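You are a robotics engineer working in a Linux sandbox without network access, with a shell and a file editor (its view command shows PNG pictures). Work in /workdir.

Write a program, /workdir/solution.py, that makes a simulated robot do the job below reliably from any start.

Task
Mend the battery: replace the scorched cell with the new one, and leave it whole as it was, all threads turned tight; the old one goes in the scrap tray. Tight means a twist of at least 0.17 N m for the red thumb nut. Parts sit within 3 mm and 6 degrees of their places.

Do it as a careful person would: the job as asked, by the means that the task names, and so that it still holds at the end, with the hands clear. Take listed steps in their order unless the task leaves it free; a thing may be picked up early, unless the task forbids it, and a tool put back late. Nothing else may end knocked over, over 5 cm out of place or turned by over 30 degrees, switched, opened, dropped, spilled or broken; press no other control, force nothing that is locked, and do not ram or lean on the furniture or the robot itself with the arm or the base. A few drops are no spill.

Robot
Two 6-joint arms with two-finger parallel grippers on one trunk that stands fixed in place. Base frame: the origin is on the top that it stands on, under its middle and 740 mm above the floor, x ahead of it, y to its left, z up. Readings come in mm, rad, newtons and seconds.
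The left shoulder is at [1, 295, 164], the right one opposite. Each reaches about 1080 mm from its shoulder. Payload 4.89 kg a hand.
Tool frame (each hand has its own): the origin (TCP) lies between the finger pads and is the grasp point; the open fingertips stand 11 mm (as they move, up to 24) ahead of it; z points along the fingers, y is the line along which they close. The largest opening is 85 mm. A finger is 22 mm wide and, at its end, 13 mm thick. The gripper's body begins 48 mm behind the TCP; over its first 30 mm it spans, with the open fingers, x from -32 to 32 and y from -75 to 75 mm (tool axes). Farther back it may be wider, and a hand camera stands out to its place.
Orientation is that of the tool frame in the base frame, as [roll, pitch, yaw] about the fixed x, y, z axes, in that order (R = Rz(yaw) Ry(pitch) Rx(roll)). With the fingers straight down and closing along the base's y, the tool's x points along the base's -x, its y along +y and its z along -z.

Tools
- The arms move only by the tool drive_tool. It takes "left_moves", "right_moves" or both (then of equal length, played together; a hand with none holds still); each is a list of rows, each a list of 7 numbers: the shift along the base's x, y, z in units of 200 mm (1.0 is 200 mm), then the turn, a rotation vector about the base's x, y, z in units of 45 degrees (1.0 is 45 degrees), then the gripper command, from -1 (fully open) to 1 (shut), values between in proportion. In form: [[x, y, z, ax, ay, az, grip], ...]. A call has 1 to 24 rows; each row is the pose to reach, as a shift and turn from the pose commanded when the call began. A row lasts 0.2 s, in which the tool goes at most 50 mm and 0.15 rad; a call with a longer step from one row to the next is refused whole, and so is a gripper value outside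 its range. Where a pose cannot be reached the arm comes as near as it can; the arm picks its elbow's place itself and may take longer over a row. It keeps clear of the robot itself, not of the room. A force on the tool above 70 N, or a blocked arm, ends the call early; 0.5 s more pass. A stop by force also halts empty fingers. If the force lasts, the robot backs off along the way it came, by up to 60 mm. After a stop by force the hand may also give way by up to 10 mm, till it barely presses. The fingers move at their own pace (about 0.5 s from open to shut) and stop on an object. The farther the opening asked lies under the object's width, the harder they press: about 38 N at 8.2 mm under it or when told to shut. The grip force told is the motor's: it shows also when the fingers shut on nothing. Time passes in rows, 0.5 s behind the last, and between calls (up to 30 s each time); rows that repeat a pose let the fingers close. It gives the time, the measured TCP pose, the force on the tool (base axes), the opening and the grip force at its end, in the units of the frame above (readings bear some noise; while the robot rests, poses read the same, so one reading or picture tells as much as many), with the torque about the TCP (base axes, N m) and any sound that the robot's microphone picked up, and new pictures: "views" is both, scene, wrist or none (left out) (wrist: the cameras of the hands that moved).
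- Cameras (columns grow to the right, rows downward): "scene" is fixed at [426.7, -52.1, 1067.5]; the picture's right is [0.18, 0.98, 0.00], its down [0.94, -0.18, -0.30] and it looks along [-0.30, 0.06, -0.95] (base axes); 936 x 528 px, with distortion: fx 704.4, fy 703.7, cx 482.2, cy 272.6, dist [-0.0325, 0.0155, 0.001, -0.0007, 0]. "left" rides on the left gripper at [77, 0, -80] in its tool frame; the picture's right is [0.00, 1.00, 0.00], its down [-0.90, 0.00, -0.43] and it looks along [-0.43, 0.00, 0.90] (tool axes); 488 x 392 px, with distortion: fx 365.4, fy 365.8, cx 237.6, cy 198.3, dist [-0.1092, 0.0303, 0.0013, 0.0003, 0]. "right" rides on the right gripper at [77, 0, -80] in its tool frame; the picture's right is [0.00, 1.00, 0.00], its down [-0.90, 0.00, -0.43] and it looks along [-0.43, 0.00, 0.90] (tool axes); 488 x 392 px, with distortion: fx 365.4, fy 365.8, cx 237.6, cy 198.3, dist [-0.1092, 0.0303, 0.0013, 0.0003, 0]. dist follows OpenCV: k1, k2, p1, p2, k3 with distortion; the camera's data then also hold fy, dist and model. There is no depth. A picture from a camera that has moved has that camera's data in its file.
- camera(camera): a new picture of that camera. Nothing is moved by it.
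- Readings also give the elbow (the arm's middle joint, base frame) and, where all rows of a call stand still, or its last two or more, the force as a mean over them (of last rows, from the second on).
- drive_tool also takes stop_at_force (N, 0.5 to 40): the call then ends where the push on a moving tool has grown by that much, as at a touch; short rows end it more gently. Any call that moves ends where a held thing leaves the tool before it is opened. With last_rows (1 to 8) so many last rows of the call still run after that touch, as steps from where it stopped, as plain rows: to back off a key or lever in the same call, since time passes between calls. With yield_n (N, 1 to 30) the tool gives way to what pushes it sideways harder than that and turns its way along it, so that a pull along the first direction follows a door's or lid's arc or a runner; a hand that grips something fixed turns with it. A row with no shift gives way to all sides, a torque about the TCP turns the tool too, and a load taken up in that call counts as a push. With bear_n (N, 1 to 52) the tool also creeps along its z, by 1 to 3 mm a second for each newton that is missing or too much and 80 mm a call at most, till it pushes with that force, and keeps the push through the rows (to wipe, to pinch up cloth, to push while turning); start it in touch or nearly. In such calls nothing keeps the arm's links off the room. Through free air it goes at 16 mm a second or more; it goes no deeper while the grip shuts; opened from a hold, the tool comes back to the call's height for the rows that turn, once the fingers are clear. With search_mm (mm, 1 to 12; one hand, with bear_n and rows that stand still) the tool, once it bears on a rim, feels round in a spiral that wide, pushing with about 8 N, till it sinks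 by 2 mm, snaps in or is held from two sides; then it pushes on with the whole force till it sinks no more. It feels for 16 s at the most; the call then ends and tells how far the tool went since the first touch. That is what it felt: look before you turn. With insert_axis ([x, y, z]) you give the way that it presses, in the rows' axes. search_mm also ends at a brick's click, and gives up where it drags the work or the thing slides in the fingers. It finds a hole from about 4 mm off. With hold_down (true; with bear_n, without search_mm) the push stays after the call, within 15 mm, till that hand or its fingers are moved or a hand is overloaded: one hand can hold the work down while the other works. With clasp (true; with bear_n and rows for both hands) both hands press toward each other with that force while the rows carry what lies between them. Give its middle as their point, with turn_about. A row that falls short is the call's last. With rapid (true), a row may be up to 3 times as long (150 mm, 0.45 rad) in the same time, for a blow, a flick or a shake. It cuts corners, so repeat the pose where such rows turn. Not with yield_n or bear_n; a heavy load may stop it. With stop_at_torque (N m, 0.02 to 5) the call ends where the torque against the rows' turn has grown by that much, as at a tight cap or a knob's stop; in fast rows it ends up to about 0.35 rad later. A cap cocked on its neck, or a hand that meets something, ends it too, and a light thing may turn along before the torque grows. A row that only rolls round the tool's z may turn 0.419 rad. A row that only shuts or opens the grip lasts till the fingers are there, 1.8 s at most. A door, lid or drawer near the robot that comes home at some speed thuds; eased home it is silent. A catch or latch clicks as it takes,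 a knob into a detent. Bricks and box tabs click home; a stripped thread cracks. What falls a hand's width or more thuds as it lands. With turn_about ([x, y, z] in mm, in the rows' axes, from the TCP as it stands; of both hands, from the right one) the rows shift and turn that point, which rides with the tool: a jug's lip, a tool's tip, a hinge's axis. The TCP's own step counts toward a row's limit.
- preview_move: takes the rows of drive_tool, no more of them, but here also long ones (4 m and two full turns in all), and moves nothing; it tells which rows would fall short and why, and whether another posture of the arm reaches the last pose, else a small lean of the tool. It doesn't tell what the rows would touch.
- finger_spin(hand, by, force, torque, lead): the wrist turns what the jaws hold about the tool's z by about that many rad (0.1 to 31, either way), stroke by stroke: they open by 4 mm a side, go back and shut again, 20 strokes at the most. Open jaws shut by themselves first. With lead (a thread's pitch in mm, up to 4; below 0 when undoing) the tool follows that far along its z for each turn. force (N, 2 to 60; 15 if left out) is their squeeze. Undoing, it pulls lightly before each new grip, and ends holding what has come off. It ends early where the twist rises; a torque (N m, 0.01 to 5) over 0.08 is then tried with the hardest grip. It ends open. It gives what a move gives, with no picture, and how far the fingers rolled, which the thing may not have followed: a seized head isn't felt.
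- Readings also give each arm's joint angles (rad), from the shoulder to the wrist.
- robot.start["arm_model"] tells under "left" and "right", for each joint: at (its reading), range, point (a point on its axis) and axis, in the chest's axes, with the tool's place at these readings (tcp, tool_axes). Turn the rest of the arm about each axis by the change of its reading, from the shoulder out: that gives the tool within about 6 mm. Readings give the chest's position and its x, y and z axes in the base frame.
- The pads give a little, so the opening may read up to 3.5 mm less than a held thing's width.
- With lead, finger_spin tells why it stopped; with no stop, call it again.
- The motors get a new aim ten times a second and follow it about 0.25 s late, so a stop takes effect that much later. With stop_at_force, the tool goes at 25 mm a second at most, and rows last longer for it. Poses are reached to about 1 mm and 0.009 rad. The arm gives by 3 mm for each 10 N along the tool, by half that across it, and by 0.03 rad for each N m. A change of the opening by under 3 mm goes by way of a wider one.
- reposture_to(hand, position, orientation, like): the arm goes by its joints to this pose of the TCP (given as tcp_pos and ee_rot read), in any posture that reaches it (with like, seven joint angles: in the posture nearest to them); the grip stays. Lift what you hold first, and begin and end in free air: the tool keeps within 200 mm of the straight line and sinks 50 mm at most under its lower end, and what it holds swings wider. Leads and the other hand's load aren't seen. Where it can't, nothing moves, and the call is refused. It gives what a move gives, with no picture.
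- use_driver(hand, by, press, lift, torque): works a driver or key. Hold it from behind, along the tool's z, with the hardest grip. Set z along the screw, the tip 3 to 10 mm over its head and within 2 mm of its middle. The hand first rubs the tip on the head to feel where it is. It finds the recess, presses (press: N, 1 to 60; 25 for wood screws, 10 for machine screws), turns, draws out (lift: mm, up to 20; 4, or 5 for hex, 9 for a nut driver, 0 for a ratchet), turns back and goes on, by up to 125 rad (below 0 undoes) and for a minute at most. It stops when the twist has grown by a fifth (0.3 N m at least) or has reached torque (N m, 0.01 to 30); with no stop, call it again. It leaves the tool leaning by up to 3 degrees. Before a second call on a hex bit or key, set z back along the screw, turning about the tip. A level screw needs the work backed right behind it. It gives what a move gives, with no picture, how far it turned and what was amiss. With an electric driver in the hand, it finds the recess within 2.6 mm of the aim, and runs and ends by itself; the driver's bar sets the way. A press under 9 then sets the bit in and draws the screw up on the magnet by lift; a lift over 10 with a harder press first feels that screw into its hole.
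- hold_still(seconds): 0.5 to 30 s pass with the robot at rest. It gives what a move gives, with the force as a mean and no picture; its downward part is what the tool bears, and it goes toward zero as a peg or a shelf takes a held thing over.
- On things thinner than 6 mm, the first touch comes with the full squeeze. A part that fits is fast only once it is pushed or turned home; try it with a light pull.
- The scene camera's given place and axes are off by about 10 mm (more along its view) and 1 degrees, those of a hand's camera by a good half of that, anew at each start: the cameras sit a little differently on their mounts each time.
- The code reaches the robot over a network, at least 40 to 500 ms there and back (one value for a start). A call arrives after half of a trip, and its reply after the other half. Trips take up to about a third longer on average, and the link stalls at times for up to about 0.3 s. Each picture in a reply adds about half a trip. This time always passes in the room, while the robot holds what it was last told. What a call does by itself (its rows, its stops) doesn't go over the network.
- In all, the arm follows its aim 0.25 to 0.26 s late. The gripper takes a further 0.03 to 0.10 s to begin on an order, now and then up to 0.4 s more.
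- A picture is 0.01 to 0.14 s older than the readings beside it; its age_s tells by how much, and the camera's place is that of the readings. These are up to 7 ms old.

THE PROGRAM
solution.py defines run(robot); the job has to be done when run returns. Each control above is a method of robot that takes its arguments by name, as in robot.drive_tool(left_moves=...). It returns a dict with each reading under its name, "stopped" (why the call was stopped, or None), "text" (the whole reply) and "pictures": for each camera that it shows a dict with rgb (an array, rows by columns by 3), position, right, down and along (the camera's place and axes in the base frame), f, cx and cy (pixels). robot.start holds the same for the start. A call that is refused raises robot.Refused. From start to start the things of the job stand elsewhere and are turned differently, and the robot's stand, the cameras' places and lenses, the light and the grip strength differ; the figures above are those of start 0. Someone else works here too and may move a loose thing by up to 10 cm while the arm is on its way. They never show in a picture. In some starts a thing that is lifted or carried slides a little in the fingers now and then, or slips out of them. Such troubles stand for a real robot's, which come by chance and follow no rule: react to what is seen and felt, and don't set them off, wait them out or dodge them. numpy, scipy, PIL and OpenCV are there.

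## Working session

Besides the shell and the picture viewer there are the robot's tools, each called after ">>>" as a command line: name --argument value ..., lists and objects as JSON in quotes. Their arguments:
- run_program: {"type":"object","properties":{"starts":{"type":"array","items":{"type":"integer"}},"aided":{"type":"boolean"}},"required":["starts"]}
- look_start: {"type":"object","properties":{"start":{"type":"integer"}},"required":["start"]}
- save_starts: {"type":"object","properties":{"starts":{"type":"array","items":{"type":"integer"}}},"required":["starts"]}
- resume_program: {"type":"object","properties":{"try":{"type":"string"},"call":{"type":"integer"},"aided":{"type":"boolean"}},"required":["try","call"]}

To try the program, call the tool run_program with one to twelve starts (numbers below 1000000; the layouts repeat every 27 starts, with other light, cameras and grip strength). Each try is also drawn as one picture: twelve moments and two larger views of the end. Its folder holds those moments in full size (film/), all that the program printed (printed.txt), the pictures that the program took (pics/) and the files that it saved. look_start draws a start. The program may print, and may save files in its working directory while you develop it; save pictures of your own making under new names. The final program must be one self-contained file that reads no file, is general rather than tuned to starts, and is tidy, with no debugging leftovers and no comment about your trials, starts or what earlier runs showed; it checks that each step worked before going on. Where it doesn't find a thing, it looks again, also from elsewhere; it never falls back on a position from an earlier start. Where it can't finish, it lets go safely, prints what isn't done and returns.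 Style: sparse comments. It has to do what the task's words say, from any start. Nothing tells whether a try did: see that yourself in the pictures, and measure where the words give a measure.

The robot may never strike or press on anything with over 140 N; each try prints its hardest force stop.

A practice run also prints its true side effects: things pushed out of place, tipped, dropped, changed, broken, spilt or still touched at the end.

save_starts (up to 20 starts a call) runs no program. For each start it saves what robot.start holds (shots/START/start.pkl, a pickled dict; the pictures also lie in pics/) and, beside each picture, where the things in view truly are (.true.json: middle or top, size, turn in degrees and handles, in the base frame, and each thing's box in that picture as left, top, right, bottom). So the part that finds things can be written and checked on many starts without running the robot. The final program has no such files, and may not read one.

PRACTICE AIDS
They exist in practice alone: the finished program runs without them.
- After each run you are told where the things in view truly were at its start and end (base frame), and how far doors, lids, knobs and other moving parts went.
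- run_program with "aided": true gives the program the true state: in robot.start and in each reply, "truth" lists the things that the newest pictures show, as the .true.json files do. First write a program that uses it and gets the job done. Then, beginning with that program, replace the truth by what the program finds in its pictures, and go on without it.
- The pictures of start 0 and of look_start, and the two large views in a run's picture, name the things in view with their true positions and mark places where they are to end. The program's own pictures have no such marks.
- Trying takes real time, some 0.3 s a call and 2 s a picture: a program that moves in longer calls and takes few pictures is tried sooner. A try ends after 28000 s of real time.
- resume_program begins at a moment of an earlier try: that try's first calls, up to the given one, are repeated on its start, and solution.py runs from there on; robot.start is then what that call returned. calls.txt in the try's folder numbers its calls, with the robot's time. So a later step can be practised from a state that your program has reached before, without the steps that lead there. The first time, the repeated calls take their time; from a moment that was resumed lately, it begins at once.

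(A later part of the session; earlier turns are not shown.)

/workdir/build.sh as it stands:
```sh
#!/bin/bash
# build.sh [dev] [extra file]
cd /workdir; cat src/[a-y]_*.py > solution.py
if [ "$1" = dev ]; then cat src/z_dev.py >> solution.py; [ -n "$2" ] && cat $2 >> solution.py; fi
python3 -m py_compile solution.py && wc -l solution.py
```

```bash
cd /workdir; cat src/e_job.py
```

```text
STROKE = 76.0
RISE_PER_STROKE = STROKE / 360
THREAD_LENGTH = 6.2
NUT_GRIP_HEIGHT, NUT_OPEN, NUT_LIGHT_GRIP = 15.0, 32.5, 20.8
SOCKET_OPEN = 27.0
TIGHT_AIM, TIGHT_AT_SLIP = 0.22, 0.185


def grasp_at(thing, point, r, depth):
    """The tool pose with the point `depth` ahead of the TCP, raised if the fingers would touch down."""
    floor = corners(placed(thing.solids, thing.pose))[:, 2].min()
    return keep_tips_over(Pose(point - depth * r.apply(UP), r), thing.width, floor)


class Job(Hand):
    def __init__(self, robot):
        super().__init__(robot)
        self.socket = self.socket_yaw = None
        self.socket_shift = 0.0

    def by_turn(self, poses):
        return sorted(poses, key=lambda pose: abs(hand_yaw(pose) - hand_yaw(self.arm.pose)) + abs(hand_yaw(pose) + 100))

    def end_grasps(self, thing, leans=(0,), shift=0.0):
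        """Grasps on the upper end of a round thing that stands."""
        axis = thing.pose.axis(2) * np.sign(thing.pose.axis(2)[2])
        is_nut = thing in self.scene.nuts
        for lean in leans:
            point = thing.pose.p + axis * (0 if is_nut else 20)
            depth = NUT_GRIP_HEIGHT if is_nut else 17.5 - lean / 6
            turns = {(yaw, side * lean) for yaw in YAWS for side in (1, -1)}
            grasps = [grasp_at(thing, point, swing(UP, axis) * hand_down(yaw, tilt, yaw), depth) for yaw, tilt in turns]
            yield from self.by_turn(grasp.shifted(grasp.axis(0) * shift) for grasp in grasps)

    def side_grasps(self, thing, leans):
        """Grasps across a round thing that lies, leaning toward its upper end."""
        toward = bearing(thing.pose.axis(2))
        alongs = (0,) if thing in self.scene.nuts else (0, 10, -10)
        for lean, along, side in itertools.product(leans, alongs, (180, 0)):
            grasp = grasp_at(thing, thing.pose.p + along * thing.pose.axis(2), hand_down(toward + side, lean, toward), 12)
            if -272 < hand_yaw(grasp) < 25:
                yield grasp
                if not lean:
                    yield grasp.shifted(UP * 5)

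    def handle_grasps(self):
        lid = self.scene.lid
        yaw = self.across_pack() - self.scene.pack.yaw
        return [lid.pose * Pose([0, 0, 30.5], hand_down(yaw + turn)) for turn in (0, 180)]

    def across_pack(self):
        """The hand's yaw at which the fingers close along the pack's x."""
        return (self.scene.pack.yaw + 90 + 200) % 180 - 200

    def any_grasps(self, thing):
        if abs(thing.pose.axis(2)[2]) > 0.85:
            return list(self.end_grasps(thing, (0, 20, 35, 50)))
        return list(self.side_grasps(thing, (0, 20, -20, 40, -40)))

    def pick_anyhow(self, thing):
        if not self.pick(thing, self.any_grasps(thing)):
            self.shift_left()
            raise Trouble(f"the {thing.name} is out of reach")

    def tipping_grasps(self, thing):
        """Grasps, each with the thing's orientation once the hand has swung it toward upright."""
        axis, r = thing.pose.axis(2), thing.pose.r
        if axis[2] < -0.85:
            return [(grasp, nearest_rest(tip_over(-90, bearing(-grasp.axis(2))) * r))
                    for grasp in self.end_grasps(thing, (45,))]
        half = np.degrees(np.arccos(axis[2])) / 2
        return [(grasp, swing(axis, UP) * r) for grasp in self.side_grasps(thing, (half, half - 10, half + 10))]

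    def plan(self, thing, moves):
        """The first of the moves, each a grasp and places to put the thing at, that the arm can do; or None."""
        gap = thing.width + 14
        for grasp, places in moves:
            if self.choose([grasp], thing.width + 9, thing)[0]:
                hold = grasp.inv() * thing.pose
                goal, _ = self.choose(tool_poses(places(), hold, gap), gap, thing)
                if goal:
                    return grasp, goal * hold
        return None

    def tipping_plan(self, thing):
        return self.plan(thing, ((grasp, functools.partial(self.places, thing, r)) for grasp, r in self.tipping_grasps(thing)))

    def tipping_places(self, thing):
        """A few places, not all facing the same way, from which the thing could be tipped."""
        start, found = thing.pose, []
        for pose in self.places(thing, nearest_rest(start.r), range(-180, 180, 45)):
            if len(found) < 4 and all((pose.r * other.r.inv()).magnitude() > 0.1 for other in found):
                thing.pose = pose
                found += [pose] if self.tipping_plan(thing) else []
        thing.pose = start
        return found

    def restage(self, thing):
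        """One step toward having a round thing upright at a handy place."""
        plan = None
        if thing.pose.axis(2)[2] < 0.85:
            plan = self.tipping_plan(thing)
            if not plan:
                places = self.tipping_places(thing)
                plan = self.plan(thing, ((grasp, places.copy) for grasp in self.any_grasps(thing)))
        if plan and self.pick(thing, [plan[0]]):
            self.set_down([plan[1]])
        else:
            self.pick_anyhow(thing)
            self.set_down()

    def make_handy(self, thing):
        for _ in range(5):
            self.find(thing)
            near_left = np.linalg.norm(thing.pose.p - self.left.base) < LEFT_ROOM
            if thing.upright and not near_left and self.choose(
                    self.end_grasps(thing, shift=self.socket_shift), thing.width + 9, thing)[0]:
                return
            self.restage(thing)
        raise Trouble(f"the {thing.name} could not be stood upright")

    def take_upright(self, thing, shift=0.0):
        self.make_handy(thing)
        if not self.pick(thing, list(self.end_grasps(thing, shift=shift))):
            raise Trouble(f"the {thing.name} is out of reach")

    def strokes(self, direction, grip, rise):
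        """Twice: open, roll back, grip and turn. The stroke is short, to keep off the lid's handle."""
        pose, steps = self.arm.pose, []
        for _ in range(2):
            steps += [(pose.spun(-direction * STROKE * f), NUT_OPEN) for f in (0, 0.3, 0.6, 0.9, 1)]
            steps.append((steps[-1][0], grip))
            pose = pose.shifted(UP * rise)
            steps += [(pose.spun(-direction * STROKE * f), grip) for f in (0.75, 0.5, 0.25, 0, 0)]
        self.arm.play(steps)

    def nut_grasp(self, seat, height, direction):
        """The hand's pose on a nut at the end of a stroke."""
        return Pose(seat.p + UP * (height + NUT_GRIP_HEIGHT), hand_down(self.across_pack() + direction * STROKE / 2))

    def unscrew(self, nut, seat):
        height = float(np.clip(nut.pose.p[2] - seat.p[2], 0, THREAD_LENGTH))
        if not self.reach_round(nut, [self.nut_grasp(seat, height, 1)], [NUT_OPEN]):
            raise Trouble("the nut is out of reach")
        for _ in range(6):
            for _ in range(max(2, round((THREAD_LENGTH - height) / RISE_PER_STROKE / 2) + 1)):
                rise = RISE_PER_STROKE * (height < THREAD_LENGTH)
                self.strokes(1, SHUT, rise)
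                height += 2 * rise
            if abs(self.arm.gap - nut.width) > 4:
                break
            if self.draw_up(nut, Pose([0, 0, NUT_GRIP_HEIGHT], FLIP), 16):
                return
        self.arm.set_gap(NUT_OPEN)
        raise Trouble("the nut does not come off")

    def run_down(self, seat):
        """Turn the nut on with a grip so light that it slips once the nut bears."""
        start = self.nut_grasp(seat, THREAD_LENGTH, -1)
        self.arm.move(start)
        self.arm.settle(start)
        for _ in range(round(THREAD_LENGTH / RISE_PER_STROKE / 2)):
            self.strokes(-1, NUT_LIGHT_GRIP, -RISE_PER_STROKE)
            if self.arm.gap < NUT_LIGHT_GRIP + 1.2:
                break
        self.arm.set_gap(NUT_OPEN)

    def tighten(self, nut, seat):
        """Turn on in small steps with the hardest grip, till the nut holds enough twist."""
        start, peaks = self.nut_grasp(seat, 0, 1), [0.0]
        while len(peaks) < 9 and peaks[-1] < TIGHT_AIM and min(peaks[-2:]) < TIGHT_AT_SLIP:
            self.arm.move(start)
            self.arm.settle(start)
            self.grip(nut)
            twists, turned, peak = [0.0] * 4, 0.0, 0.0
            while turned < STROKE - 3 and peak < TIGHT_AIM:
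                step = min(4.0 if max(twists[-2:]) > 0.06 else 8.0, STROKE - turned)
                self.arm.move(self.arm.pose.spun(-step), turn_step=8.5)
                twists.append(self.arm.read("wrist_torque")[2])
                turned, peak = turned + step, max(peak, np.mean(twists[-4:]))
            self.arm.set_gap(NUT_OPEN)
            peaks.append(peak)
        if peaks[-1] < TIGHT_AT_SLIP:
            raise Trouble("the nut does not become tight")
        print(f"The nut holds {peaks[-1]:.2f} N m.")

    def is_on(self, thing, seat, height):
        offset = thing.pose.p - seat.p
        return np.linalg.norm(offset * FLAT) < 3.5 and abs(offset[2]) < height and thing.pose.axis(2)[2] > 0.97

    def survey(self, again):
        scene, views = self.scene, []
        self.park_left(LEFT_AHEAD)
        scene.lid.pose = scene.pack = None
        for lookout in LOOKOUTS[::-1] if again else LOOKOUTS:
            if (len(views) < 2 or not scene.lid.pose) and (view := self.look_out(lookout)):
                views.append(view)
                sighting = scene.sight(scene.lid, view)
                scene.lid.pose = scene.lid.pose or (sighting and sighting[1])
        if not scene.lid.pose:
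            raise Trouble("the pack was not found")
        for yaw in (0, -70, -140):
            if self.travel([Pose(scene.lid.pose.p + UP * rise, hand_down(yaw)) for rise in (95, 140)]):
                views.append(self.look())
        scene.calibrate(self.eye, views)
        for thing in (scene.tray, scene.stand, scene.new):
            sightings = [sighting for view in views if (sighting := scene.sight(thing, view))]
            thing.pose = max(sightings, key=lambda sighting: sighting[0])[1] if sightings else None
        for view in views:
            scene.note_bare(view)
        for _, spot in scene.free_spots(scene.lid, scene.lid.pose.r, scene.pack.p, self.keep_off)[:1]:
            scene.kept_for_lid = placed(scene.lid.solids, spot)

    def get_new_cell_ready(self, again):
        self.make_handy(self.scene.new)

    def take_nut_off(self, index, again):
        nut, seat = self.scene.nuts[index], self.scene.pack * NUT_SEATS[index]
        if again:
            self.find(nut)
        if self.is_on(nut, seat, 12):
            self.unscrew(nut, seat)
        elif self.scene.over_pack(nut.pose.p, 10):
            self.pick_anyhow(nut)
        else:
            return
        self.set_down()

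    def take_lid_off(self, again):
        lid = self.scene.lid
        if again:
            self.find(lid)
            if not self.scene.over_pack(lid.pose.p, 75):
                return
        if not self.pick(lid, self.handle_grasps(), rise=28):
            raise Trouble("the lid's handle is out of reach")
        self.set_down(self.places(lid, self.scene.pack.r, (0, 90, -90)))

    def inspect_cells(self, again):
        scene, views = self.scene, []
        for yaw in (-30, -120) if again else (-60, 0):
            if self.travel([Pose(scene.pack.p + UP * z, hand_down(yaw)) for z in (160, 200)]):
                views.append(self.look())
        if not views:
            raise Trouble("the cells cannot be seen")
        self.socket = scene.pack * scene.pick_out_scorched(views)
        obstacles = scene.obstacles(scene.old)

        def merit(choice):
            room = self.clearance(self.socket_grasp(*choice), SOCKET_OPEN, obstacles)
            return min(room, 3) - 0.1 * abs(choice[1]) - 0.005 * abs(choice[0] + 100)

        self.socket_yaw, self.socket_shift = max(itertools.product(range(-250, 1, 5), (0, -2, 2, -4, 4)), key=merit)

    def socket_grasp(self, yaw, shift):
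        return Pose(self.socket.p + 37.5 * UP + shift * heading(yaw), hand_down(yaw))

    def in_tray(self):
        return np.all(np.abs(self.scene.tray.pose.to_local(self.scene.old.pose.p)) < (44, 59, 45))

    def tray_spots(self):
        """Poses of the held cell in the tray: in the middle if the arm can, else off it or leaning."""
        old, tray, now = self.scene.old, self.scene.tray, self.arm.pose * self.hold
        lies = abs(now.axis(2)[2]) < 0.85
        spins = [bearing(tray.pose.axis(1)) - bearing(now.axis(2)) + turn for turn in (0, 180)] if lies else [
            yaw - hand_yaw(self.arm.pose) for yaw in (-90, -30, -150)]
        offsets = sorted(itertools.product((0, -20, 20), (0, -20, 20)), key=lambda xy: abs(xy[0]) + abs(xy[1]))
        for lean, offset, spin in itertools.product((0, 12, 24), offsets[:5] if lies else offsets, spins):
            r = tip_over(lean, bearing(HUB - tray.pose.p) + 35) * about_z(spin) * now.r
            yield Pose(tray.pose.to_world([*offset, 0]) * FLAT + UP * (4 + old.rest_height(r)), r)

    def scrap_old_cell(self, again):
        old, tray = self.scene.old, self.scene.tray
        self.travel([Pose(HUB + 200 * UP, hand_down(-45))])
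        self.park_left(LEFT_OUT)
        self.find(tray)
        if again and self.socket_holds(old):
            old.pose = self.socket
        elif again:
            self.find(old)
        if self.in_tray():
            return
        if self.is_on(old, self.socket, 10):
            old.pose = self.socket
            grasp = self.socket_grasp(self.socket_yaw, self.socket_shift)
            if not self.pick(old, [grasp], [SOCKET_OPEN], rise=24, confirm=False):
                raise Trouble("the scorched cell is out of reach")
        else:
            self.pick_anyhow(old)
        goal = self.carry_over(self.tray_spots(), old.width + 12)
        self.confirm(tray)
        self.lower(goal, old.width + 12)
        if self.measure(old) and not self.in_tray():
            raise Trouble("the scorched cell is not in the tray")

    def socket_holds(self, cell):
        if not self.travel([Pose(self.socket.p + UP * 105, hand_down(yaw)) for yaw in (0, -30, -60, -90)]):
            raise Trouble("the socket cannot be seen")
        view = self.look()
        green, ring = view.share("green", [CELL_TOP.at(self.socket)]), view.share("red", [CELL_RING.at(self.socket)])
        return (green > 0.25) == (cell is self.scene.new) and (ring > 0.25) == self.scene.plus_up

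    def put_new_cell_in(self, again):
        new = self.scene.new
        if not (again and self.socket_holds(new)):
            self.take_upright(new, self.socket_shift)
            self.insert([self.standing(self.socket, self.socket_yaw)], 16, SOCKET_OPEN)
            if not self.socket_holds(new):
                raise Trouble("the new cell does not sit in its socket")
        new.pose = self.socket

    def put_lid_on(self, again):
        lid, seat = self.scene.lid, self.scene.pack * LID_SEAT
        self.find(lid)
        if not self.lid_is_on():
            if not self.pick(lid, self.handle_grasps(), rise=28 if self.scene.over_pack(lid.pose.p) else 8):
                self.shift_left()
                raise Trouble("the lid's handle is out of reach")
            self.insert([seat], 24, lid.width + 16)
            if not (self.measure(lid) and self.lid_is_on()):
                raise Trouble("the lid does not sit on the pack")

    def lid_is_on(self):
        lid = self.scene.lid
        return self.is_on(lid, self.scene.pack * LID_SEAT, 2.5) and lid.pose.axis(0) @ self.scene.pack.axis(0) > 0.99

    def seat_of(self, index):
        return self.scene.pack * NUT_SEATS[index]

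    def put_nut_on(self, index, again):
        nut, seat = self.scene.nuts[index], self.seat_of(index)
        if again:
            self.find(nut)
            if self.is_on(nut, seat, 2):
                return self.retighten(index, False)
            if self.is_on(nut, seat, 12):
                self.unscrew(nut, seat)
                self.set_down()
        self.take_upright(nut)
        on_thread = seat.shifted(UP * THREAD_LENGTH)
        self.insert([self.standing(on_thread, self.across_pack() + STROKE / 2)], 11, NUT_OPEN)
        self.run_down(seat)
        nut.pose = seat
        if not (self.measure(nut) and self.is_on(nut, seat, 2)):
            raise Trouble("the nut has not run down")
        self.retighten(index, False)

    def retighten(self, index, again):
        nut, seat = self.scene.nuts[index], self.seat_of(index)
        nut.pose = seat
        if not self.reach_round(nut, [self.nut_grasp(seat, 0, 1)], [NUT_OPEN], confirm=False):
            raise Trouble("the nut is out of reach")
        self.tighten(nut, seat)

    def withdraw(self, again):
        if not self.travel([Pose(HUB + [40, -60, 300], hand_down(-90))]):
            raise Trouble("the hand cannot withdraw")

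    def steps(self):
        partial = functools.partial
        return [("find the pack", self.survey),
                ("get the new cell ready", self.get_new_cell_ready),
                ("take the first nut off", partial(self.take_nut_off, 0)),
                ("take the second nut off", partial(self.take_nut_off, 1)),
                ("take the lid off", self.take_lid_off),
                ("find the scorched cell", self.inspect_cells),
                ("put the scorched cell in the scrap tray", self.scrap_old_cell),
                ("put the new cell in", self.put_new_cell_in),
                ("put the lid on", self.put_lid_on),
                ("screw the first nut tight", partial(self.put_nut_on, 0)),
                ("screw the second nut tight", partial(self.put_nut_on, 1)),
                ("check the first nut again", partial(self.retighten, 0)),
                ("withdraw the hand", self.withdraw)]

    def attempt(self, step):
        for count in range(9):
            try:
                if count:
                    self.recover()
                return step(count > 0)
            except Trouble as trouble:
                print(f"Trouble: {trouble}.")
        raise GiveUp("the step failed again and again")

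    def put_straight_down(self):
        if self.held:
            self.arm.feel(-self.arm.pose.p[2], step=4.0)
            self.release(self.held.width + 9)

    def let_go(self):
        self.arm.calls = 0
        for action in (self.recover, self.put_straight_down, functools.partial(self.withdraw, False)):
            try:
                action()
            except (Trouble, GiveUp) as trouble:
                print(f"Trouble: {trouble}.")


def run(robot):
    job = Job(robot)
    steps = job.steps()
    for index, (name, step) in enumerate(steps):
        try:
            job.attempt(step)
        except GiveUp as reason:
            job.let_go()
            print(f"Stopped, as {reason}. Not done: {'; '.join(name for name, _ in steps[index:])}.")
            return
        print(f"Done: {name}.")
```

```bash
cd /workdir; cat src/b_vision.py
```

```text
class Solid:
    """A prism with rounded upright edges, placed by its middle; full rounding makes a cylinder."""

    def __init__(self, size, corner, pose):
        self.size, self.corner, self.pose = size, corner, pose
        arc = np.array([heading(a)[:2] for a in np.linspace(0, 90, 9 if corner else 1)])
        quarter = size[:2] / 2 - corner + corner * arc
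        rim = np.vstack([quarter * s for s in itertools.product((1, -1), repeat=2)])
        self.shape = np.vstack([np.c_[rim, np.full(len(rim), z / 2)] for z in (size[2], -size[2])])

    def at(self, pose):
        moved = copy.copy(self)
        moved.pose = pose * self.pose
        return moved

    @property
    def corners(self):
        return self.pose.to_world(self.shape)

    def distance(self, points):
        q = np.abs(self.pose.to_local(points)) - self.size / 2 + self.corner * FLAT
        flat = np.linalg.norm(np.maximum(q[:, :2], 0), axis=1) + np.minimum(q[:, :2].max(1), 0) - self.corner
        return np.where((flat > 0) & (q[:, 2] > 0), np.hypot(flat, q[:, 2]), np.maximum(flat, q[:, 2]))

    def surface(self, spacing):
        axes = [np.linspace(-s / 2, s / 2, int(s / spacing) + 2) for s in self.size]
        grid = self.pose.to_world(list(itertools.product(*axes)))
        return np.vstack([grid[np.abs(self.distance(grid)) < 0.1], self.corners])


def block(x, y, z, corner=0.0):
    """The solid that spans the given (from, to) ranges."""
    spans = np.array([x, y, z], float)
    return Solid(np.abs(spans[:, 1] - spans[:, 0]), corner, Pose(spans.mean(1)))


def rod(diameter, z, x=0.0, y=0.0):
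    r = diameter / 2
    return block((x - r, x + r), (y - r, y + r), z, r)


def placed(solids, pose):
    return [solid.at(pose) for solid in solids]


def corners(solids):
    return np.vstack([solid.corners for solid in solids])


def fingers(gap):
    tip, inner = tip_reach(gap), gap / 2
    return [part for s in (1, -1) for part in (
        block((-11, 11), (s * inner, s * (inner + 13)), (tip - 38, tip)),
        block((-19.5, 19.5), (s * inner, s * min(inner + 30, 75)), (-50, tip - 38)))]


# Hue from and to, least saturation, least and greatest brightness.
COLOURS = {"red": (-25, 5, 0.42, 0.10, 2.0), "orange": (7, 30, 0.50, 0.22, 2.0),
           "green": (105, 172, 0.24, 0.08, 2.0), "blue": (188, 215, 0.33, 0.15, 2.0),
           "brown": (6, 34, 0.33, 0.05, 0.42)}


class Eye:
    """The hand camera's colour cast and its place in the tool frame, at first as given."""

    def __init__(self, picture, tool):
        pixels = picture["rgb"].reshape(-1, 3).astype(float)
        top = pixels.max(1)
        grey = np.median(pixels[(top > 50) & (pixels.min(1) > 0.6 * top)], axis=0)
        self.gains = grey.mean() / grey / 255
        axes = np.array([picture[name] for name in ("right", "down", "along")]).T
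        self.mount = tool.inv() * Pose(picture["position"], Rot.from_matrix(axes))


class View:
    """One undistorted picture of the hand camera."""

    def __init__(self, eye, picture, tool, gap):
        self.eye, self.tool = eye, tool
        self.focal = np.array([picture["f"], picture.get("fy", picture["f"])])
        self.centre = np.array([picture["cx"], picture["cy"]])
        lens = np.vstack([np.c_[np.diag(self.focal), self.centre], [0, 0, 1]])
        dist = np.array(picture.get("dist", np.zeros(5)), float)
        rgb = cv2.undistort((picture["rgb"] * eye.gains).astype(np.float32), lens, dist)
        hsv = cv2.cvtColor(cv2.GaussianBlur(rgb, (0, 0), 0.7), cv2.COLOR_RGB2HSV)
        hue, self.saturation, self.value = cv2.split(hsv)
        # Gloss pales red and orange and lowers their hue alike; this takes that out.
        self.hue = (hue + 60) % 360 - 60 - 20 * (self.saturation - 0.5)
        frame = cv2.undistort(np.ones(hue.shape, np.uint8), lens, dist)
        self.open = cv2.erode(frame, np.ones((5, 5)), borderValue=0) > 0
        self.open &= ~self.cover(placed(fingers(gap), tool), grow=4)

    @property
    def camera(self):
        return self.tool * self.eye.mount

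    def project(self, points):
        local = self.camera.to_local(points)
        return local[:, :2] / np.maximum(local[:, 2:], 5.0) * self.focal + self.centre

    def on_level(self, pixels, z):
        """Where the rays through these pixels meet the height z."""
        camera = self.camera
        rays = camera.r.apply(np.c_[(pixels - self.centre) / self.focal, np.ones(len(pixels))])
        return camera.p + rays * (z - camera.p[2]) / np.minimum(rays[:, 2:], -0.05)

    def pixels_per_mm(self, point):
        return self.focal[0] / np.linalg.norm(point - self.camera.p)

    def cover(self, solids, grow=0):
        canvas = np.zeros(self.hue.shape, np.uint8)
        for solid in solids:
            hull = cv2.convexHull(np.round(self.project(solid.corners) * 8).astype(np.int32))
            cv2.fillConvexPoly(canvas, hull, 1, shift=3)
        return cv2.dilate(canvas, disc(grow)) > 0

    def seen_share(self, solids, visible):
        """How much of the solids' outline lies in the visible part of the picture."""
        outline = cv2.convexHull(self.project(corners(solids)).astype(np.float32))
        return visible[self.cover(solids)].sum() / cv2.contourArea(outline)

    def mask(self, colour):
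        first, last, saturation, dim, bright = COLOURS[colour]
        return ((self.hue > first) & (self.hue < last) & (self.saturation > saturation)
                & (self.value > dim) & (self.value < bright) & self.open)

    def share(self, colour, solids):
        """How much of the solids' visible outline the colour fills."""
        area = self.cover(solids) & self.open
        return (self.mask(colour) & area).sum() / max(area.sum(), 1)

    def brightness(self, solid, without=()):
        area = self.cover([solid]) & ~self.cover(without)
        return (self.value[area].sum() + 0.01) / max(area.sum(), 1)

    def bare(self, points):
        """Which of these points on the table show nothing but the table."""
        value = cv2.medianBlur(self.value, 5)
        grey = (cv2.medianBlur(self.saturation, 5) < 0.2) & self.open
        grey &= np.abs(value / np.median(value[self.open]) - 1) < 0.5
        u, v = np.round(self.project(points)).astype(int).T
        return grey[np.clip(v, 0, grey.shape[0] - 1), np.clip(u, 0, grey.shape[1] - 1)]

    def patches(self, colour, bridge=0.0, hidden=()):
        """The patches of a colour, joined over gaps of up to `bridge` pixels."""
        visible = self.open & ~self.cover(hidden, grow=3)
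        mask = cv2.morphologyEx((self.mask(colour) & visible).astype(np.uint8), cv2.MORPH_OPEN, disc(1))
        count, labels = cv2.connectedComponents(cv2.dilate(mask, disc(bridge / 2)))
        regions = [(labels == i) & (mask > 0) for i in range(1, count)]
        found = [Patch(self, region, visible) for region in regions if region.sum() >= 60]
        return [patch for patch in found if len(patch.edge) >= 12]


def disc(radius):
    return cv2.getStructuringElement(cv2.MORPH_ELLIPSE, (2 * int(radius) + 1,) * 2)


def outside(points, cloud):
    """Signed distance of the points from the convex hull of the cloud."""
    hull = cloud[cv2.convexHull(cloud.astype(np.float32), returnPoints=False)[:, 0]].astype(float)
    side = np.roll(hull, -1, axis=0) - hull
    normal = side[:, ::-1] * [1, -1] / np.maximum(np.linalg.norm(side, axis=1, keepdims=True), 1e-9)
    return (points @ normal.T - (hull * normal).sum(1)).max(1)


class Patch:
    """A region of one colour in a view, with those points of its outer edge that nothing hides."""

    def __init__(self, view, region, visible):
        self.view, self.visible = view, visible
        contours = cv2.findContours(region.astype(np.uint8), cv2.RETR_EXTERNAL, cv2.CHAIN_APPROX_NONE)[0]
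        edge = np.vstack(contours)[:, 0]
        self.hull = cv2.convexHull(edge)[:, 0]
        self.region = (cv2.fillConvexPoly(np.zeros(region.shape, np.uint8), self.hull, 1) > 0) & visible
        free = cv2.erode(visible.astype(np.uint8), disc(2))[edge[:, 1], edge[:, 0]] > 0
        edge = edge[free & (outside(edge, self.hull) > -2.0)]
        self.edge = edge[::len(edge) // 150 + 1]

    def misfit(self, cloud):
        return outside(self.edge, self.view.project(cloud)) + 0.5

    def overlap(self, solids):
        model = self.view.cover(solids) & self.visible
        return (model & self.region).sum() / max((model | self.region).sum(), 1)


def nudged(pose, change, axes=Rot.identity()):
    """The pose shifted by change[:3] and turned by change[3:], along and about the axes."""
    return Pose(pose.p + axes.apply(change[:3]), Rot.from_rotvec(axes.apply(np.radians(change[3:]))) * pose.r)


def solve(misfits, slack):
    """The changes that bring the misfits to zero, each held back by its slack."""
    slack = np.array(slack, float)
    free = slack > 0

    def spread(x):
        change = np.zeros(len(slack))
        change[free] = x
        return change

    return spread(least_squares(lambda x: np.append(misfits(spread(x)), x / slack[free]), np.zeros(free.sum()),
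                                loss="soft_l1", max_nfev=30, ftol=1e-4, xtol=1e-4).x)


def fit(solids, pose, patches, slack, axes=Rot.identity()):
    """Move the solids from `pose` till their outline meets the patches. Gives the pose and its error."""
    cloud = corners(solids)

    def misfits(change):
        moved = nudged(pose, change, axes).to_world(cloud)
        return np.concatenate([patch.misfit(moved) for patch in patches])

    best = nudged(pose, solve(misfits, slack), axes)
    return best, max(np.abs(p.misfit(best.to_world(cloud))).mean() / p.view.pixels_per_mm(best.p) for p in patches)
```

```bash
cd /workdir; cat src/c_scene.py; cat src/z_dev.py; cat mkres.py lg.sh
```

```text
# The pack in its own frame: the origin is on the table under its middle, x points to its front.
PLATE = block((-75, 75), (-100, 100), (0, 6))
HOLDER = block((-50, 50), (-74, 74), (6, 28))
LID_SEAT = Pose([0, 0, 80.5])
NUT_SEATS = [Pose([0, y, 95]) for y in (-40, 40)]
CELL_SEATS = [Pose([x, y, 44.5]) for x in (24, -24) for y in (-48, -24, 0, 24, 48)]
STUDS = [rod(d, z, y=seat.p[1]) for seat in NUT_SEATS for d, z in ((10, (28, 77)), (6, (77, 101)))]
LID_LABEL = block((22, 34), (-45, 45), (3, 3.5))
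CELL, CELL_SPACE = rod(18, (-32.5, 32.5)), rod(22, (-20, 34))
CELL_TOP, CELL_RING, CELL_BAND = rod(18, (24, 32.5)), rod(13, (32, 32.5)), rod(18, (17, 25))
TRUNK = [rod(44, (0, 900)), rod(92, (0, 60)), block((-30, 55), (-26, 26), (60, 116))]
SIDE_WALL_NORMAL, SIDE_WALL_DISTANCE = heading(64.6), 697.0
ON_SIDE = tip_over(90, 0)
NUT_TILT = 47.5
GRID = 5.0


class Thing:
    """A loose part. `lies` are the ways it can rest, with its long side along x."""

    def __init__(self, name, colour, solids, lies, width=0.0, body=None):
        self.name, self.colour, self.solids, self.lies, self.width = name, colour, solids, lies, width
        self.body = body or solids
        self.round = solids[0].size[0] == 2 * solids[0].corner
        self.pose = None

    def rest_height(self, r):
        return -r.apply(corners(self.solids))[:, 2].min()

    @property
    def upright(self):
        return self.pose.axis(2)[2] > 0.98

    def slack(self, pose, height):
        spins = not (self.round and abs(pose.axis(2)[2]) > 0.99)
        return [30, 30, height, 0, 0, 30 * spins]


def make_nut():
    lies = [Rot.identity(), *(about_z(side) * tip_over(tilt, 0) for side in (90, -90) for tilt in (NUT_TILT, 90))]
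    return Thing("nut", "red", [rod(24, (-5, 5)), rod(13, (-11, -5))], lies, 24.5)


def make_cell(name, colour):
    return Thing(name, colour, [CELL], [Rot.identity(), ON_SIDE], 18)


def make_lid():
    solids = [block((-42, 42), (-66, 66), (-3.5, 3.5), 4.5), block((-7, 7), (-15, 15), (3.5, 23.5))]
    return Thing("lid", "orange", solids, [about_z(90)], 14)


def make_tray():
    dish = [block((-50, 50), (-65, 65), (11, 15), 12), block((-42, 42), (-57, 57), (-15, 11), 12)]
    walls = [wall for s in (1, -1) for wall in (block((s * 42, s * 50), (-65, 65), (-15, 15)),
                                                block((-50, 50), (s * 57, s * 65), (-15, 15)))]
    return Thing("scrap tray", "red", dish, [about_z(90)], body=[block((-50, 50), (-65, 65), (-15, -11)), *walls])


def make_stand():
    foot = block((-28, 28), (-28, 28), (0, 5))
    return Thing("stand", "blue", [foot], [Rot.identity()], body=[foot, rod(40, (5, 22))])


@functools.lru_cache
def hand_points(gap):
    camera = block((-16, 16), (-18, 18), (-30, 3)).at(Pose([77, 0, -80], tip_over(25.5, 180)))
    body = [block((-32, 32), (-45, 45), (-150, -48)), block((-15, 15), (-79, 79), (-105, -38)),
            block((-57, 75), (-22, 22), (-126, -82)), camera, rod(90, (-240, -150))]
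    return np.vstack([part.surface(3) for part in fingers(gap)[::2]] + [part.surface(6) for part in fingers(gap)[1::2]]
                     + [part.surface(12) for part in body])


def arm_points(tool, base):
    """Points along the right wrist's links and the elbow, or None if the arm cannot fold or stretch so far."""
    centre = tool.p - 242 * tool.axis(2)
    radius = np.linalg.norm((centre - base) * FLAT)
    if radius < 200:
        return None
    ahead = heading(bearing(centre - base) - np.degrees(np.arcsin(133 / radius)))
    side, shoulder = np.cross(UP, ahead), base + 164 * UP
    bend = centre - 100 * unit(np.cross(tool.axis(2), side))
    reach = bend - 133 * side - shoulder
    length = np.linalg.norm(reach)
    if not 120 < length < 815:
        return None
    rise = np.arctan2(reach[2], reach @ ahead) + np.arccos((425 ** 2 + length ** 2 - 392 ** 2) / (2 * 425 * length))
    elbow = shoulder + 425 * (ahead * np.cos(rise) + UP * np.sin(rise))
    return np.vstack([np.linspace(centre, bend, 4), np.linspace(bend, shoulder + reach, 4)]), elbow


class Scene:
    """What is known of the table, and how things are found in views."""

    def __init__(self):
        self.pack = None
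        self.nuts = [make_nut(), make_nut()]
        self.lid, self.tray, self.stand = make_lid(), make_tray(), make_stand()
        self.old, self.new = make_cell("scorched cell", "brown"), make_cell("new cell", "green")
        self.things = [*self.nuts, self.lid, self.tray, self.stand, self.old, self.new]
        self.sound_seats = CELL_SEATS
        self.plus_up = True
        self.kept_for_lid = []
        x, y = np.meshgrid(np.arange(0, 480, GRID), np.arange(-400, 400, GRID), indexing="ij")
        self.grid = np.dstack([x, y, 0 * x])
        self.bare = np.zeros(x.shape, bool)

    def others(self, thing):
        return [other for other in self.things if other is not thing and other.pose]

    def obstacles(self, but=None):
        solids = TRUNK + [solid for other in self.others(but) for solid in placed(other.body, other.pose)]
        if self.pack:
            solids += placed([PLATE, HOLDER, *STUDS, *(CELL.at(seat) for seat in self.sound_seats)], self.pack)
        return solids

    def over_pack(self, point, margin=0.0):
        return HOLDER.distance([self.pack.to_local(point) * FLAT + 10 * UP])[0] < margin

    def over_stud(self, point):
        return any(np.linalg.norm((self.pack.to_local(point) - seat.p) * FLAT) < 3.5 for seat in NUT_SEATS)

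    def floor_under(self, thing, point):
        plumb = np.linspace(point, point * FLAT, 400)
        inside = np.any([solid.distance(plumb) < 0 for solid in self.obstacles(thing) if solid.size[0] > 15], axis=0)
        return plumb[inside, 2].max(initial=0.0)

    def note_bare(self, view):
        self.bare |= view.bare(self.grid.reshape(-1, 3)).reshape(self.bare.shape)

    def free_spots(self, thing, r, near, bases):
        """Roomy places on the bare table for the thing turned by r, as (cost, pose), the best first."""
        free = self.bare.astype(np.uint8)
        origin = self.grid[0, 0, :2]
        for solid in self.obstacles(thing) + ([] if thing is self.lid else self.kept_for_lid):
            outline = np.round((solid.corners[:, :2] - origin)[:, ::-1] / GRID).astype(np.int32)
            cv2.fillConvexPoly(free, cv2.convexHull(outline), 0)
        room = cv2.distanceTransform(np.pad(free, 20), cv2.DIST_L2, 5) * GRID
        footprint = np.unique(np.round(r.apply(thing.solids[0].surface(15))[:, :2] / GRID).astype(int), axis=0)
        i, j = np.nonzero(free)
        margin = room[i[:, None] + 20 + footprint[:, 0], j[:, None] + 20 + footprint[:, 1]].min(1)
        spots = self.grid[i, j] + UP * thing.rest_height(r)
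        good = (margin >= 10) & (np.linalg.norm(spots * FLAT, axis=1) > 160) & (spots[:, 1] < 170)
        for base, distance in bases:
            good &= np.linalg.norm((spots - base) * FLAT, axis=1) > distance
        cost = np.linalg.norm((spots - near) * FLAT, axis=1) - 8 * np.minimum(margin, 30 if thing.round else 20)
        if thing.round:
            table_edge = np.percentile(self.grid[self.bare][:, 0], 99)
            cost += (1 if thing in self.nuts else 3) * np.maximum(spots[:, 0] + 110 - table_edge, 0)
        chosen = []
        for k in sorted(np.flatnonzero(good), key=cost.__getitem__):
            if len(chosen) < 14 and all(np.linalg.norm(spots[k] - pose.p) > 30 for _, pose in chosen):
                chosen.append((cost[k], Pose(spots[k], r)))
        return chosen

    def patches(self, thing, view, held=None):
        hidden = [solid for other in self.others(thing) if other.colour == thing.colour or other is held
                  for solid in placed(other.solids, other.pose)]
        if thing.pose:
            top = corners(placed(thing.solids, thing.pose))[:, 2].max()
            hidden += [solid for solid in self.obstacles(thing) if solid.corners[:, 2].max() > top + 10]
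        if self.pack and thing is self.new:
            hidden += [CELL_SPACE.at(self.pack * seat) for seat in self.sound_seats]
        if self.pack and thing is self.stand:
            hidden.append(HOLDER.at(self.pack))
        near = thing.pose.p if thing.pose else view.camera.p * FLAT + 50 * UP
        return view.patches(thing.colour, 11 * view.pixels_per_mm(near) * (thing in (self.old, self.new)), hidden)

    def guesses(self, thing, patch):
        for floor, r in itertools.product((0, 28, 80) if self.pack else (77,), thing.lies):
            z = floor + thing.rest_height(r)
            outline = patch.view.on_level(patch.hull, z)[:, :2].astype(np.float32)
            middle, size, angle = cv2.minAreaRect(outline)
            pose = Pose([*middle, z], about_z(angle + 90 * (size[1] > size[0])) * r)
            if not floor or not self.pack or self.over_pack(pose.p, 10):
                yield pose
        if thing.pose:
            yield thing.pose

    def in_work_area(self, point):
        return -110 < point[0] < 480 and abs(point[1] - (self.pack.p[1] if self.pack else 0)) < 430

    def sight(self, thing, view, held=None, least=0.6):
        """The best (overlap, pose, patch) of the thing in the view, or None."""
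        found = []
        for patch in self.patches(thing, view, held):
            for guess in self.guesses(thing, patch):
                if self.in_work_area(guess.p) and patch.overlap(placed(thing.solids, guess)) > 0.3:
                    pose, _ = fit(thing.solids, guess, [patch], thing.slack(guess, 0))
                    solids = placed(thing.solids, pose)
                    seen = view.seen_share(solids, patch.visible)
                    if seen > 0.35 and self.in_work_area(pose.p):
                        found.append((patch.overlap(solids) - 0.2 * max(1 - seen, 0), pose, patch))
        return max((item for item in found if item[0] > least), key=lambda item: item[0], default=None)

    def locate(self, thing, sightings):
        """Fit the thing to sightings from several places. Tells whether they agree."""
        patches = [patch for _, _, patch in sightings]
        starts = [Pose(pose.p) if thing in self.nuts else pose for _, pose, _ in sightings]
        pose, error = min((fit(thing.solids, pose, patches, thing.slack(pose, 30)) for pose in starts),
                          key=lambda item: item[1])
        if thing in self.nuts and not self.over_stud(pose.p):
            pose, error = self.nut_at_rest(thing, pose, patches)
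        askew, askew_error = fit(thing.solids, pose, patches, [30] * 6)
        if askew_error < 0.6 * error - 0.1:
            pose, error = askew, askew_error
        if error > 1.8 or min(patch.overlap(placed(thing.solids, pose)) for patch in patches) < 0.65:
            return False
        thing.pose = pose
        self.tell_ends(thing, [patch.view for patch in patches])
        sunk = self.floor_under(thing, pose.p) + thing.rest_height(thing.pose.r) - thing.pose.p[2]
        if abs(sunk) < 2.5:
            thing.pose, _ = fit(thing.solids, thing.pose.shifted(UP * sunk), patches, thing.slack(pose, 0))
        return True

    def nut_at_rest(self, nut, rough, patches):
        """The resting pose that suits both the outline and the dark bore best, and its error."""
        def bore_contrast(view, pose):
            facing = pose.axis(2) @ unit(view.camera.p - pose.p)
            bore, margin, face = (rod(d, (5, 5) if facing > 0 else (-11, -11)).at(pose) for d in (4, 7, 12))
            return view.brightness(bore) / view.brightness(face, [margin]) if abs(facing) > 0.4 else 0.7

        floor = rough.p * FLAT + UP * self.floor_under(nut, rough.p)
        lies = [Rot.identity(), FLIP, *(tip_over(tilt, side) for tilt in (NUT_TILT, 90) for side in range(0, 360, 60))]
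        starts = [Pose(floor + UP * nut.rest_height(r), r) for r in lies]
        fits = [fit(nut.solids, pose, patches, nut.slack(pose, 0)) for pose in starts]
        return min(fits, key=lambda item: item[1] + np.mean(
            [np.clip(bore_contrast(patch.view, item[0]), 0.4, 1) for patch in patches]))

    def refit(self, thing, view, slack, axes=Rot.identity(), held=None):
        """The thing's pose in the view if it is about where it is thought to be, else None."""
        solids = placed(thing.solids, thing.pose)
        patch = max(self.patches(thing, view, held), key=lambda patch: patch.overlap(solids), default=None)
        if patch and patch.overlap(solids) > 0.2:
            pose, _ = fit(thing.solids, thing.pose, [patch], slack, axes)
            if patch.overlap(placed(thing.solids, pose)) > 0.6:
                return pose
        return None

    def tell_ends(self, thing, views):
        """Settle what the outline leaves open: the lid's front and a cell's poles."""
        def share(colour, part, pose):
            return np.mean([view.share(colour, [part.at(pose)]) for view in views])

        pose = thing.pose
        if thing is self.lid:
            thing.pose = min(pose, pose * Pose(r=about_z(180)), key=lambda p: share("orange", LID_LABEL, p))
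        elif thing is self.new:
            low, high = sorted([pose, pose * Pose(r=FLIP)], key=lambda p: p.axis(2)[2])
            if high.axis(2)[2] > 0.85:
                plus = high if share("red", CELL_RING, high) > 0.15 else low
            else:
                plus = min(low, high, key=lambda p: share("green", CELL_BAND, p))
            thing.pose = plus if self.plus_up else plus * Pose(r=FLIP)

    def calibrate(self, eye, views):
        """Find the closed pack and the camera's true place together."""
        parts = [(self.lid, LID_SEAT), *zip(self.nuts, NUT_SEATS)]
        pack = Pose(self.lid.pose.p * FLAT, about_z(self.lid.pose.yaw))
        for count in (1, len(parts)):
            seen, mount = [], eye.mount
            for view, (thing, seat) in itertools.product(views, parts[:count]):
                solids = placed(thing.solids, pack * seat)
                for patch in view.patches(thing.colour):
                    if patch.overlap(solids) > 0.55:
                        seen.append((patch, seat.to_world(corners(thing.solids))))
            if len(seen) < 2 * count:
                raise Trouble("the pack was not seen well")

            def misfits(change):
                eye.mount = mount * nudged(Pose(), change[:6])
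                moved = nudged(pack, change[6:])
                return np.concatenate([patch.misfit(moved.to_world(cloud)) for patch, cloud in seen])

            change = solve(misfits, [8, 8, 8, 1, 1, 1, 30, 30, 0, 0, 0, 10])
            error = np.median(np.abs(misfits(change)))
            pack = nudged(pack, change[6:])
        if error > 1.5:
            raise Trouble("the views of the pack disagree")
        self.lid.pose = pack * LID_SEAT
        self.tell_ends(self.lid, views)
        self.pack = self.lid.pose * LID_SEAT.inv()
        for thing, seat in parts:
            thing.pose = self.pack * seat

    def pick_out_scorched(self, views):
        """Find the scorched cell in the open pack, and which pole it has up. Gives its seat."""
        def share(colour, part, seat):
            return max(view.share(colour, [part.at(self.pack * seat)]) for view in views)

        seat, runner_up = sorted(CELL_SEATS, key=lambda seat: share("green", CELL_TOP, seat))[:2]
        if share("green", CELL_TOP, seat) >= 0.5 * share("green", CELL_TOP, runner_up):
            raise Trouble("no scorched cell stands out")
        self.plus_up = share("red", CELL_RING, seat) > 0.25
        self.sound_seats = [other for other in CELL_SEATS if other is not seat]
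        self.old.pose = self.pack * seat
        return seat


# ---------------------------------------------------------------- dev hooks
import pickle, time
np.set_printoptions(precision=1, suppress=True, linewidth=200)
_log = open('log.txt', 'w'); _meta = []; _state = {'truth': [], 'n': 0, 't': 0, 't0': None}
def L(*a): print('%6.1f' % _state['t'], *a, file=_log, flush=True)
def _ps(p): return 'None' if p is None else '%s z%s yaw %.0f' % (p.p, np.array2string(p.axis(2), precision=2), p.yaw)
def _truth(name):
    key = {'nut': 'nut', 'lid': 'lid', 'new cell': 'new', 'scorched cell': 'scorched', 'scrap tray': 'tray'}.get(name, '??')
    return [(t.get('centre') or t.get('top'), t.get('yaw'), t.get('tilt')) for t in _state['truth'] if key in t['name'] and 'goal' not in t['name']]
_call = Arm.call
def call(self, name, **args):
    r = _call(self, name, **args); _state['n'] += 1; _state['t'] = r.get('time_s', _state['t'])
    if _state['t0'] is None: _state['t0'] = _state['t']
    if r.get('truth') is not None and name == 'camera': _state['truth'] = r['truth']
    opts = {k: v for k, v in args.items() if 'moves' not in k}
    if name == 'preview_move':
        if 'fall short' in r['text']: L(_state['n'], 'preview', r['text'][:200].replace('\n', ' '))
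    else:
        known = ('left_', 'right_', 'chest', 'time_s', 'right joints', 'left joints', 'stopped in', 'Picture', 'picture')
        extra = [x[:160] for x in r['text'].split('\n') if x and not x.startswith(known)]
        L(_state['n'], self.hand[0], name[:5], opts or '', self.pose.p, 'yaw %.0f' % hand_yaw(self.pose), 'lean %.1f' % np.degrees(np.linalg.norm(lean_and_yaw(self.pose.r)[:3])),
          'gap %.1f' % self.gap, 'F', self.read('contact_force'), 'Tz %.2f' % self.read('wrist_torque')[2], (r['stopped'] or '')[:260], *(extra if name != 'camera' else []))
    if name == 'camera':
        p = {k: v for k, v in r['pictures']['right'].items() if k != 'rgb'}
        p.update(n=_state['n'], tcp=self.read('tcp_pos'), rot=self.read('ee_rot'), gap=self.gap, truth=r.get('truth')); _meta.append(p)
        if _job and _job[0].eye: p['mount'] = (_job[0].eye.mount.p, _job[0].eye.mount.r.as_rotvec()); p['poses'] = [t.pose and (t.pose.p, t.pose.r.as_rotvec()) for t in _job[0].scene.things]; p['pack'] = _job[0].scene.pack and (_job[0].scene.pack.p, _job[0].scene.pack.r.as_rotvec())
        pickle.dump(_meta, open('meta.pkl', 'wb'))
    if _state['t'] - _state['t0'] > DEV_TIME: raise SystemExit('dev time budget')
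    return r
Arm.call = call
def _wrap(cls, name, fmt):
    f = getattr(cls, name)
    def g(self, *a, **k):
        r = f(self, *a, **k); L('   >', name, fmt(self, r, *a, **k)); return r
    setattr(cls, name, g)
_wrap(Scene, 'sight', lambda s, r, th, *a, **k: (th.name, r and ('%.2f' % r[0], _ps(r[1]))))
_wrap(Scene, 'locate', lambda s, r, th, *a: (th.name, r, _ps(th.pose), 'TRUE', _truth(th.name)))
_wrap(Scene, 'refit', lambda s, r, th, v, *a, **k: (th.name, _ps(r), 'was', _ps(th.pose), 'tool-d', r and str(v.tool.to_local(r.p) - v.tool.to_local(th.pose.p)), 'TRUE', _truth(th.name)))
_wrap(Scene, 'calibrate', lambda s, r, eye, v: (_ps(s.pack), str(eye.mount.p), _truth('lid')))
_wrap(Job, 'inspect_cells', lambda s, r, a: (_ps(s.socket), s.socket_yaw, s.socket_shift, s.scene.plus_up))
_wrap(Job, 'socket_holds', lambda s, r, c: (c.name, r))
_print = print
def print(*a, **k):
    _print(*a, **k)
    if 'file' not in k: L('#####', *a)
_job = []
_init = Job.__init__
def init(self, robot):
    _init(self, robot); _job.append(self)
Job.__init__ = init
def _slide(s, r, *a):
    if s.arm.robot.start.get('truth') is None: return ''
    s.look(); off = {'nut': -3, 'lid': 10}.get(s.held.name, 0); want = s.held.pose.to_world([0, 0, off])
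    t = min(_truth(s.held.name), key=lambda t: np.linalg.norm(np.array(t[0]) - want), default=None)
    return s.held.name, 'SLIDE', t and str(np.array(t[0]) - want), t and t[1:]
_wrap(Hand, 'carry_over', _slide)
DEV_TIME = 1400
import io, base64, zlib
class _P(pickle.Pickler):
    def persistent_id(self, o):
        if isinstance(o, type) and globals().get(o.__name__) is o and o.__name__ != 'Rot': return o.__name__
        if _job and o is _job[0].arm.robot: return 'robot'
        if _job and (o is _job[0].arm.reply or o is _job[0].left.reply): return 'reply'
_attempt = Job.attempt
def attempt(self, step):
    k = _state['step'] = _state.get('step', -1) + 1
    if k:
        with open('state_%d_%d.pkl' % (k, _state['n']), 'wb') as f: _P(f).dump(self.__dict__)
    return _attempt(self, step)
Job.attempt = attempt
def restore(blob, k, n, last=99):
    def init(self, robot):
        u = pickle.Unpickler(io.BytesIO(zlib.decompress(base64.b64decode(blob))))
        u.persistent_load = lambda s: robot if s == 'robot' else robot.start if s == 'reply' else globals()[s]
        _init(self, robot); self.__dict__.update(u.load()); _job.append(self); _state['step'] = k - 1; _state['n'] = n
    Job.__init__ = init
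    steps = Job.steps
    Job.steps = lambda self: steps(self)[k:last + 1]
FAULTS = []   # [thing name, step, moves since the lift, share of that move]
_move = Arm.move
def move(self, goal, *a, **k):
    job = _job[0] if _job else None
    if not (job and job.held): _state['moves'] = 0
    elif np.linalg.norm(goal.p - self.pose.p) > 15:
        _state['moves'] = _state.get('moves', 0) + 1
        for f in FAULTS:
            if f[0] == job.held.name and f[1] == _state['step'] and f[2] == _state['moves']:
                FAULTS.remove(f); start = self.pose; d = np.linalg.norm(goal.p - start.p)
                n = int(max(d / (10 if k else 40), (goal.r * start.r.inv()).magnitude() / 0.12)) + 1
                i = max(int(round(n * f[3])), 1)
                if i > 18: _move(self, between(start, goal, (i - 18) / n))
                self.call('drive_tool', **self.rows([(between(start, goal, min(j / n, 1)), SHUT if j < i else job.held.width + 12) for j in range(max(i - 17, 1), i + 3)]))
                self.call('drive_tool', **self.rows([(self.pose, SHUT)])); self.gap_aim = SHUT
                print('INJECTED drop', f, self.pose.p); raise Trouble('the held thing has slipped')
    return _move(self, goal, *a, **k)
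Arm.move = move
# mkres.py RUN step last 'python lines' -> builds dev solution that resumes at that step; prints the call
import sys,glob,base64,zlib,os
run,k,last=sys.argv[1],int(sys.argv[2]),int(sys.argv[3]); f=glob.glob(f'/workdir/runs/{run}/state_{k}_*.pkl')[0]; n=int(f.split('_')[-1][:-4])
open('/workdir/v/res.py','w').write(f"\nrestore({base64.b64encode(zlib.compress(open(f,'rb').read()))!r}, {k}, {n}, {last})\n"+'\n'.join(sys.argv[4:])+'\n')
os.system('/workdir/build.sh dev /workdir/v/res.py'); print('resume',run,'call',n)
#!/bin/bash
# lg.sh run_start from to [width]
sed -n "$2,$3p" runs/$1/log.txt | sed -e "s/{'camera': 'right'}.*//" -e "s/stopped in row \([0-9]*\) (right hand): the force on the tool changed by as much as was asked.*/STOP\1/" -e "s/'stop_at_force'/saf/" -e "s/ r drive//" -e "s/  */ /g" -e "s/\[ /[/g" -e "s/z\[-\?0\. -\?0\. 1\.\]//g" -e "s/'//g" | cut -c1-${4:-200}
```

```bash
cd /workdir; ./build.sh dev; nproc; free -g | head -2
```

```text
1562 solution.py
2
               total        used        free      shared  buff/cache   available
Mem:               3           0           3           0           0           3
```

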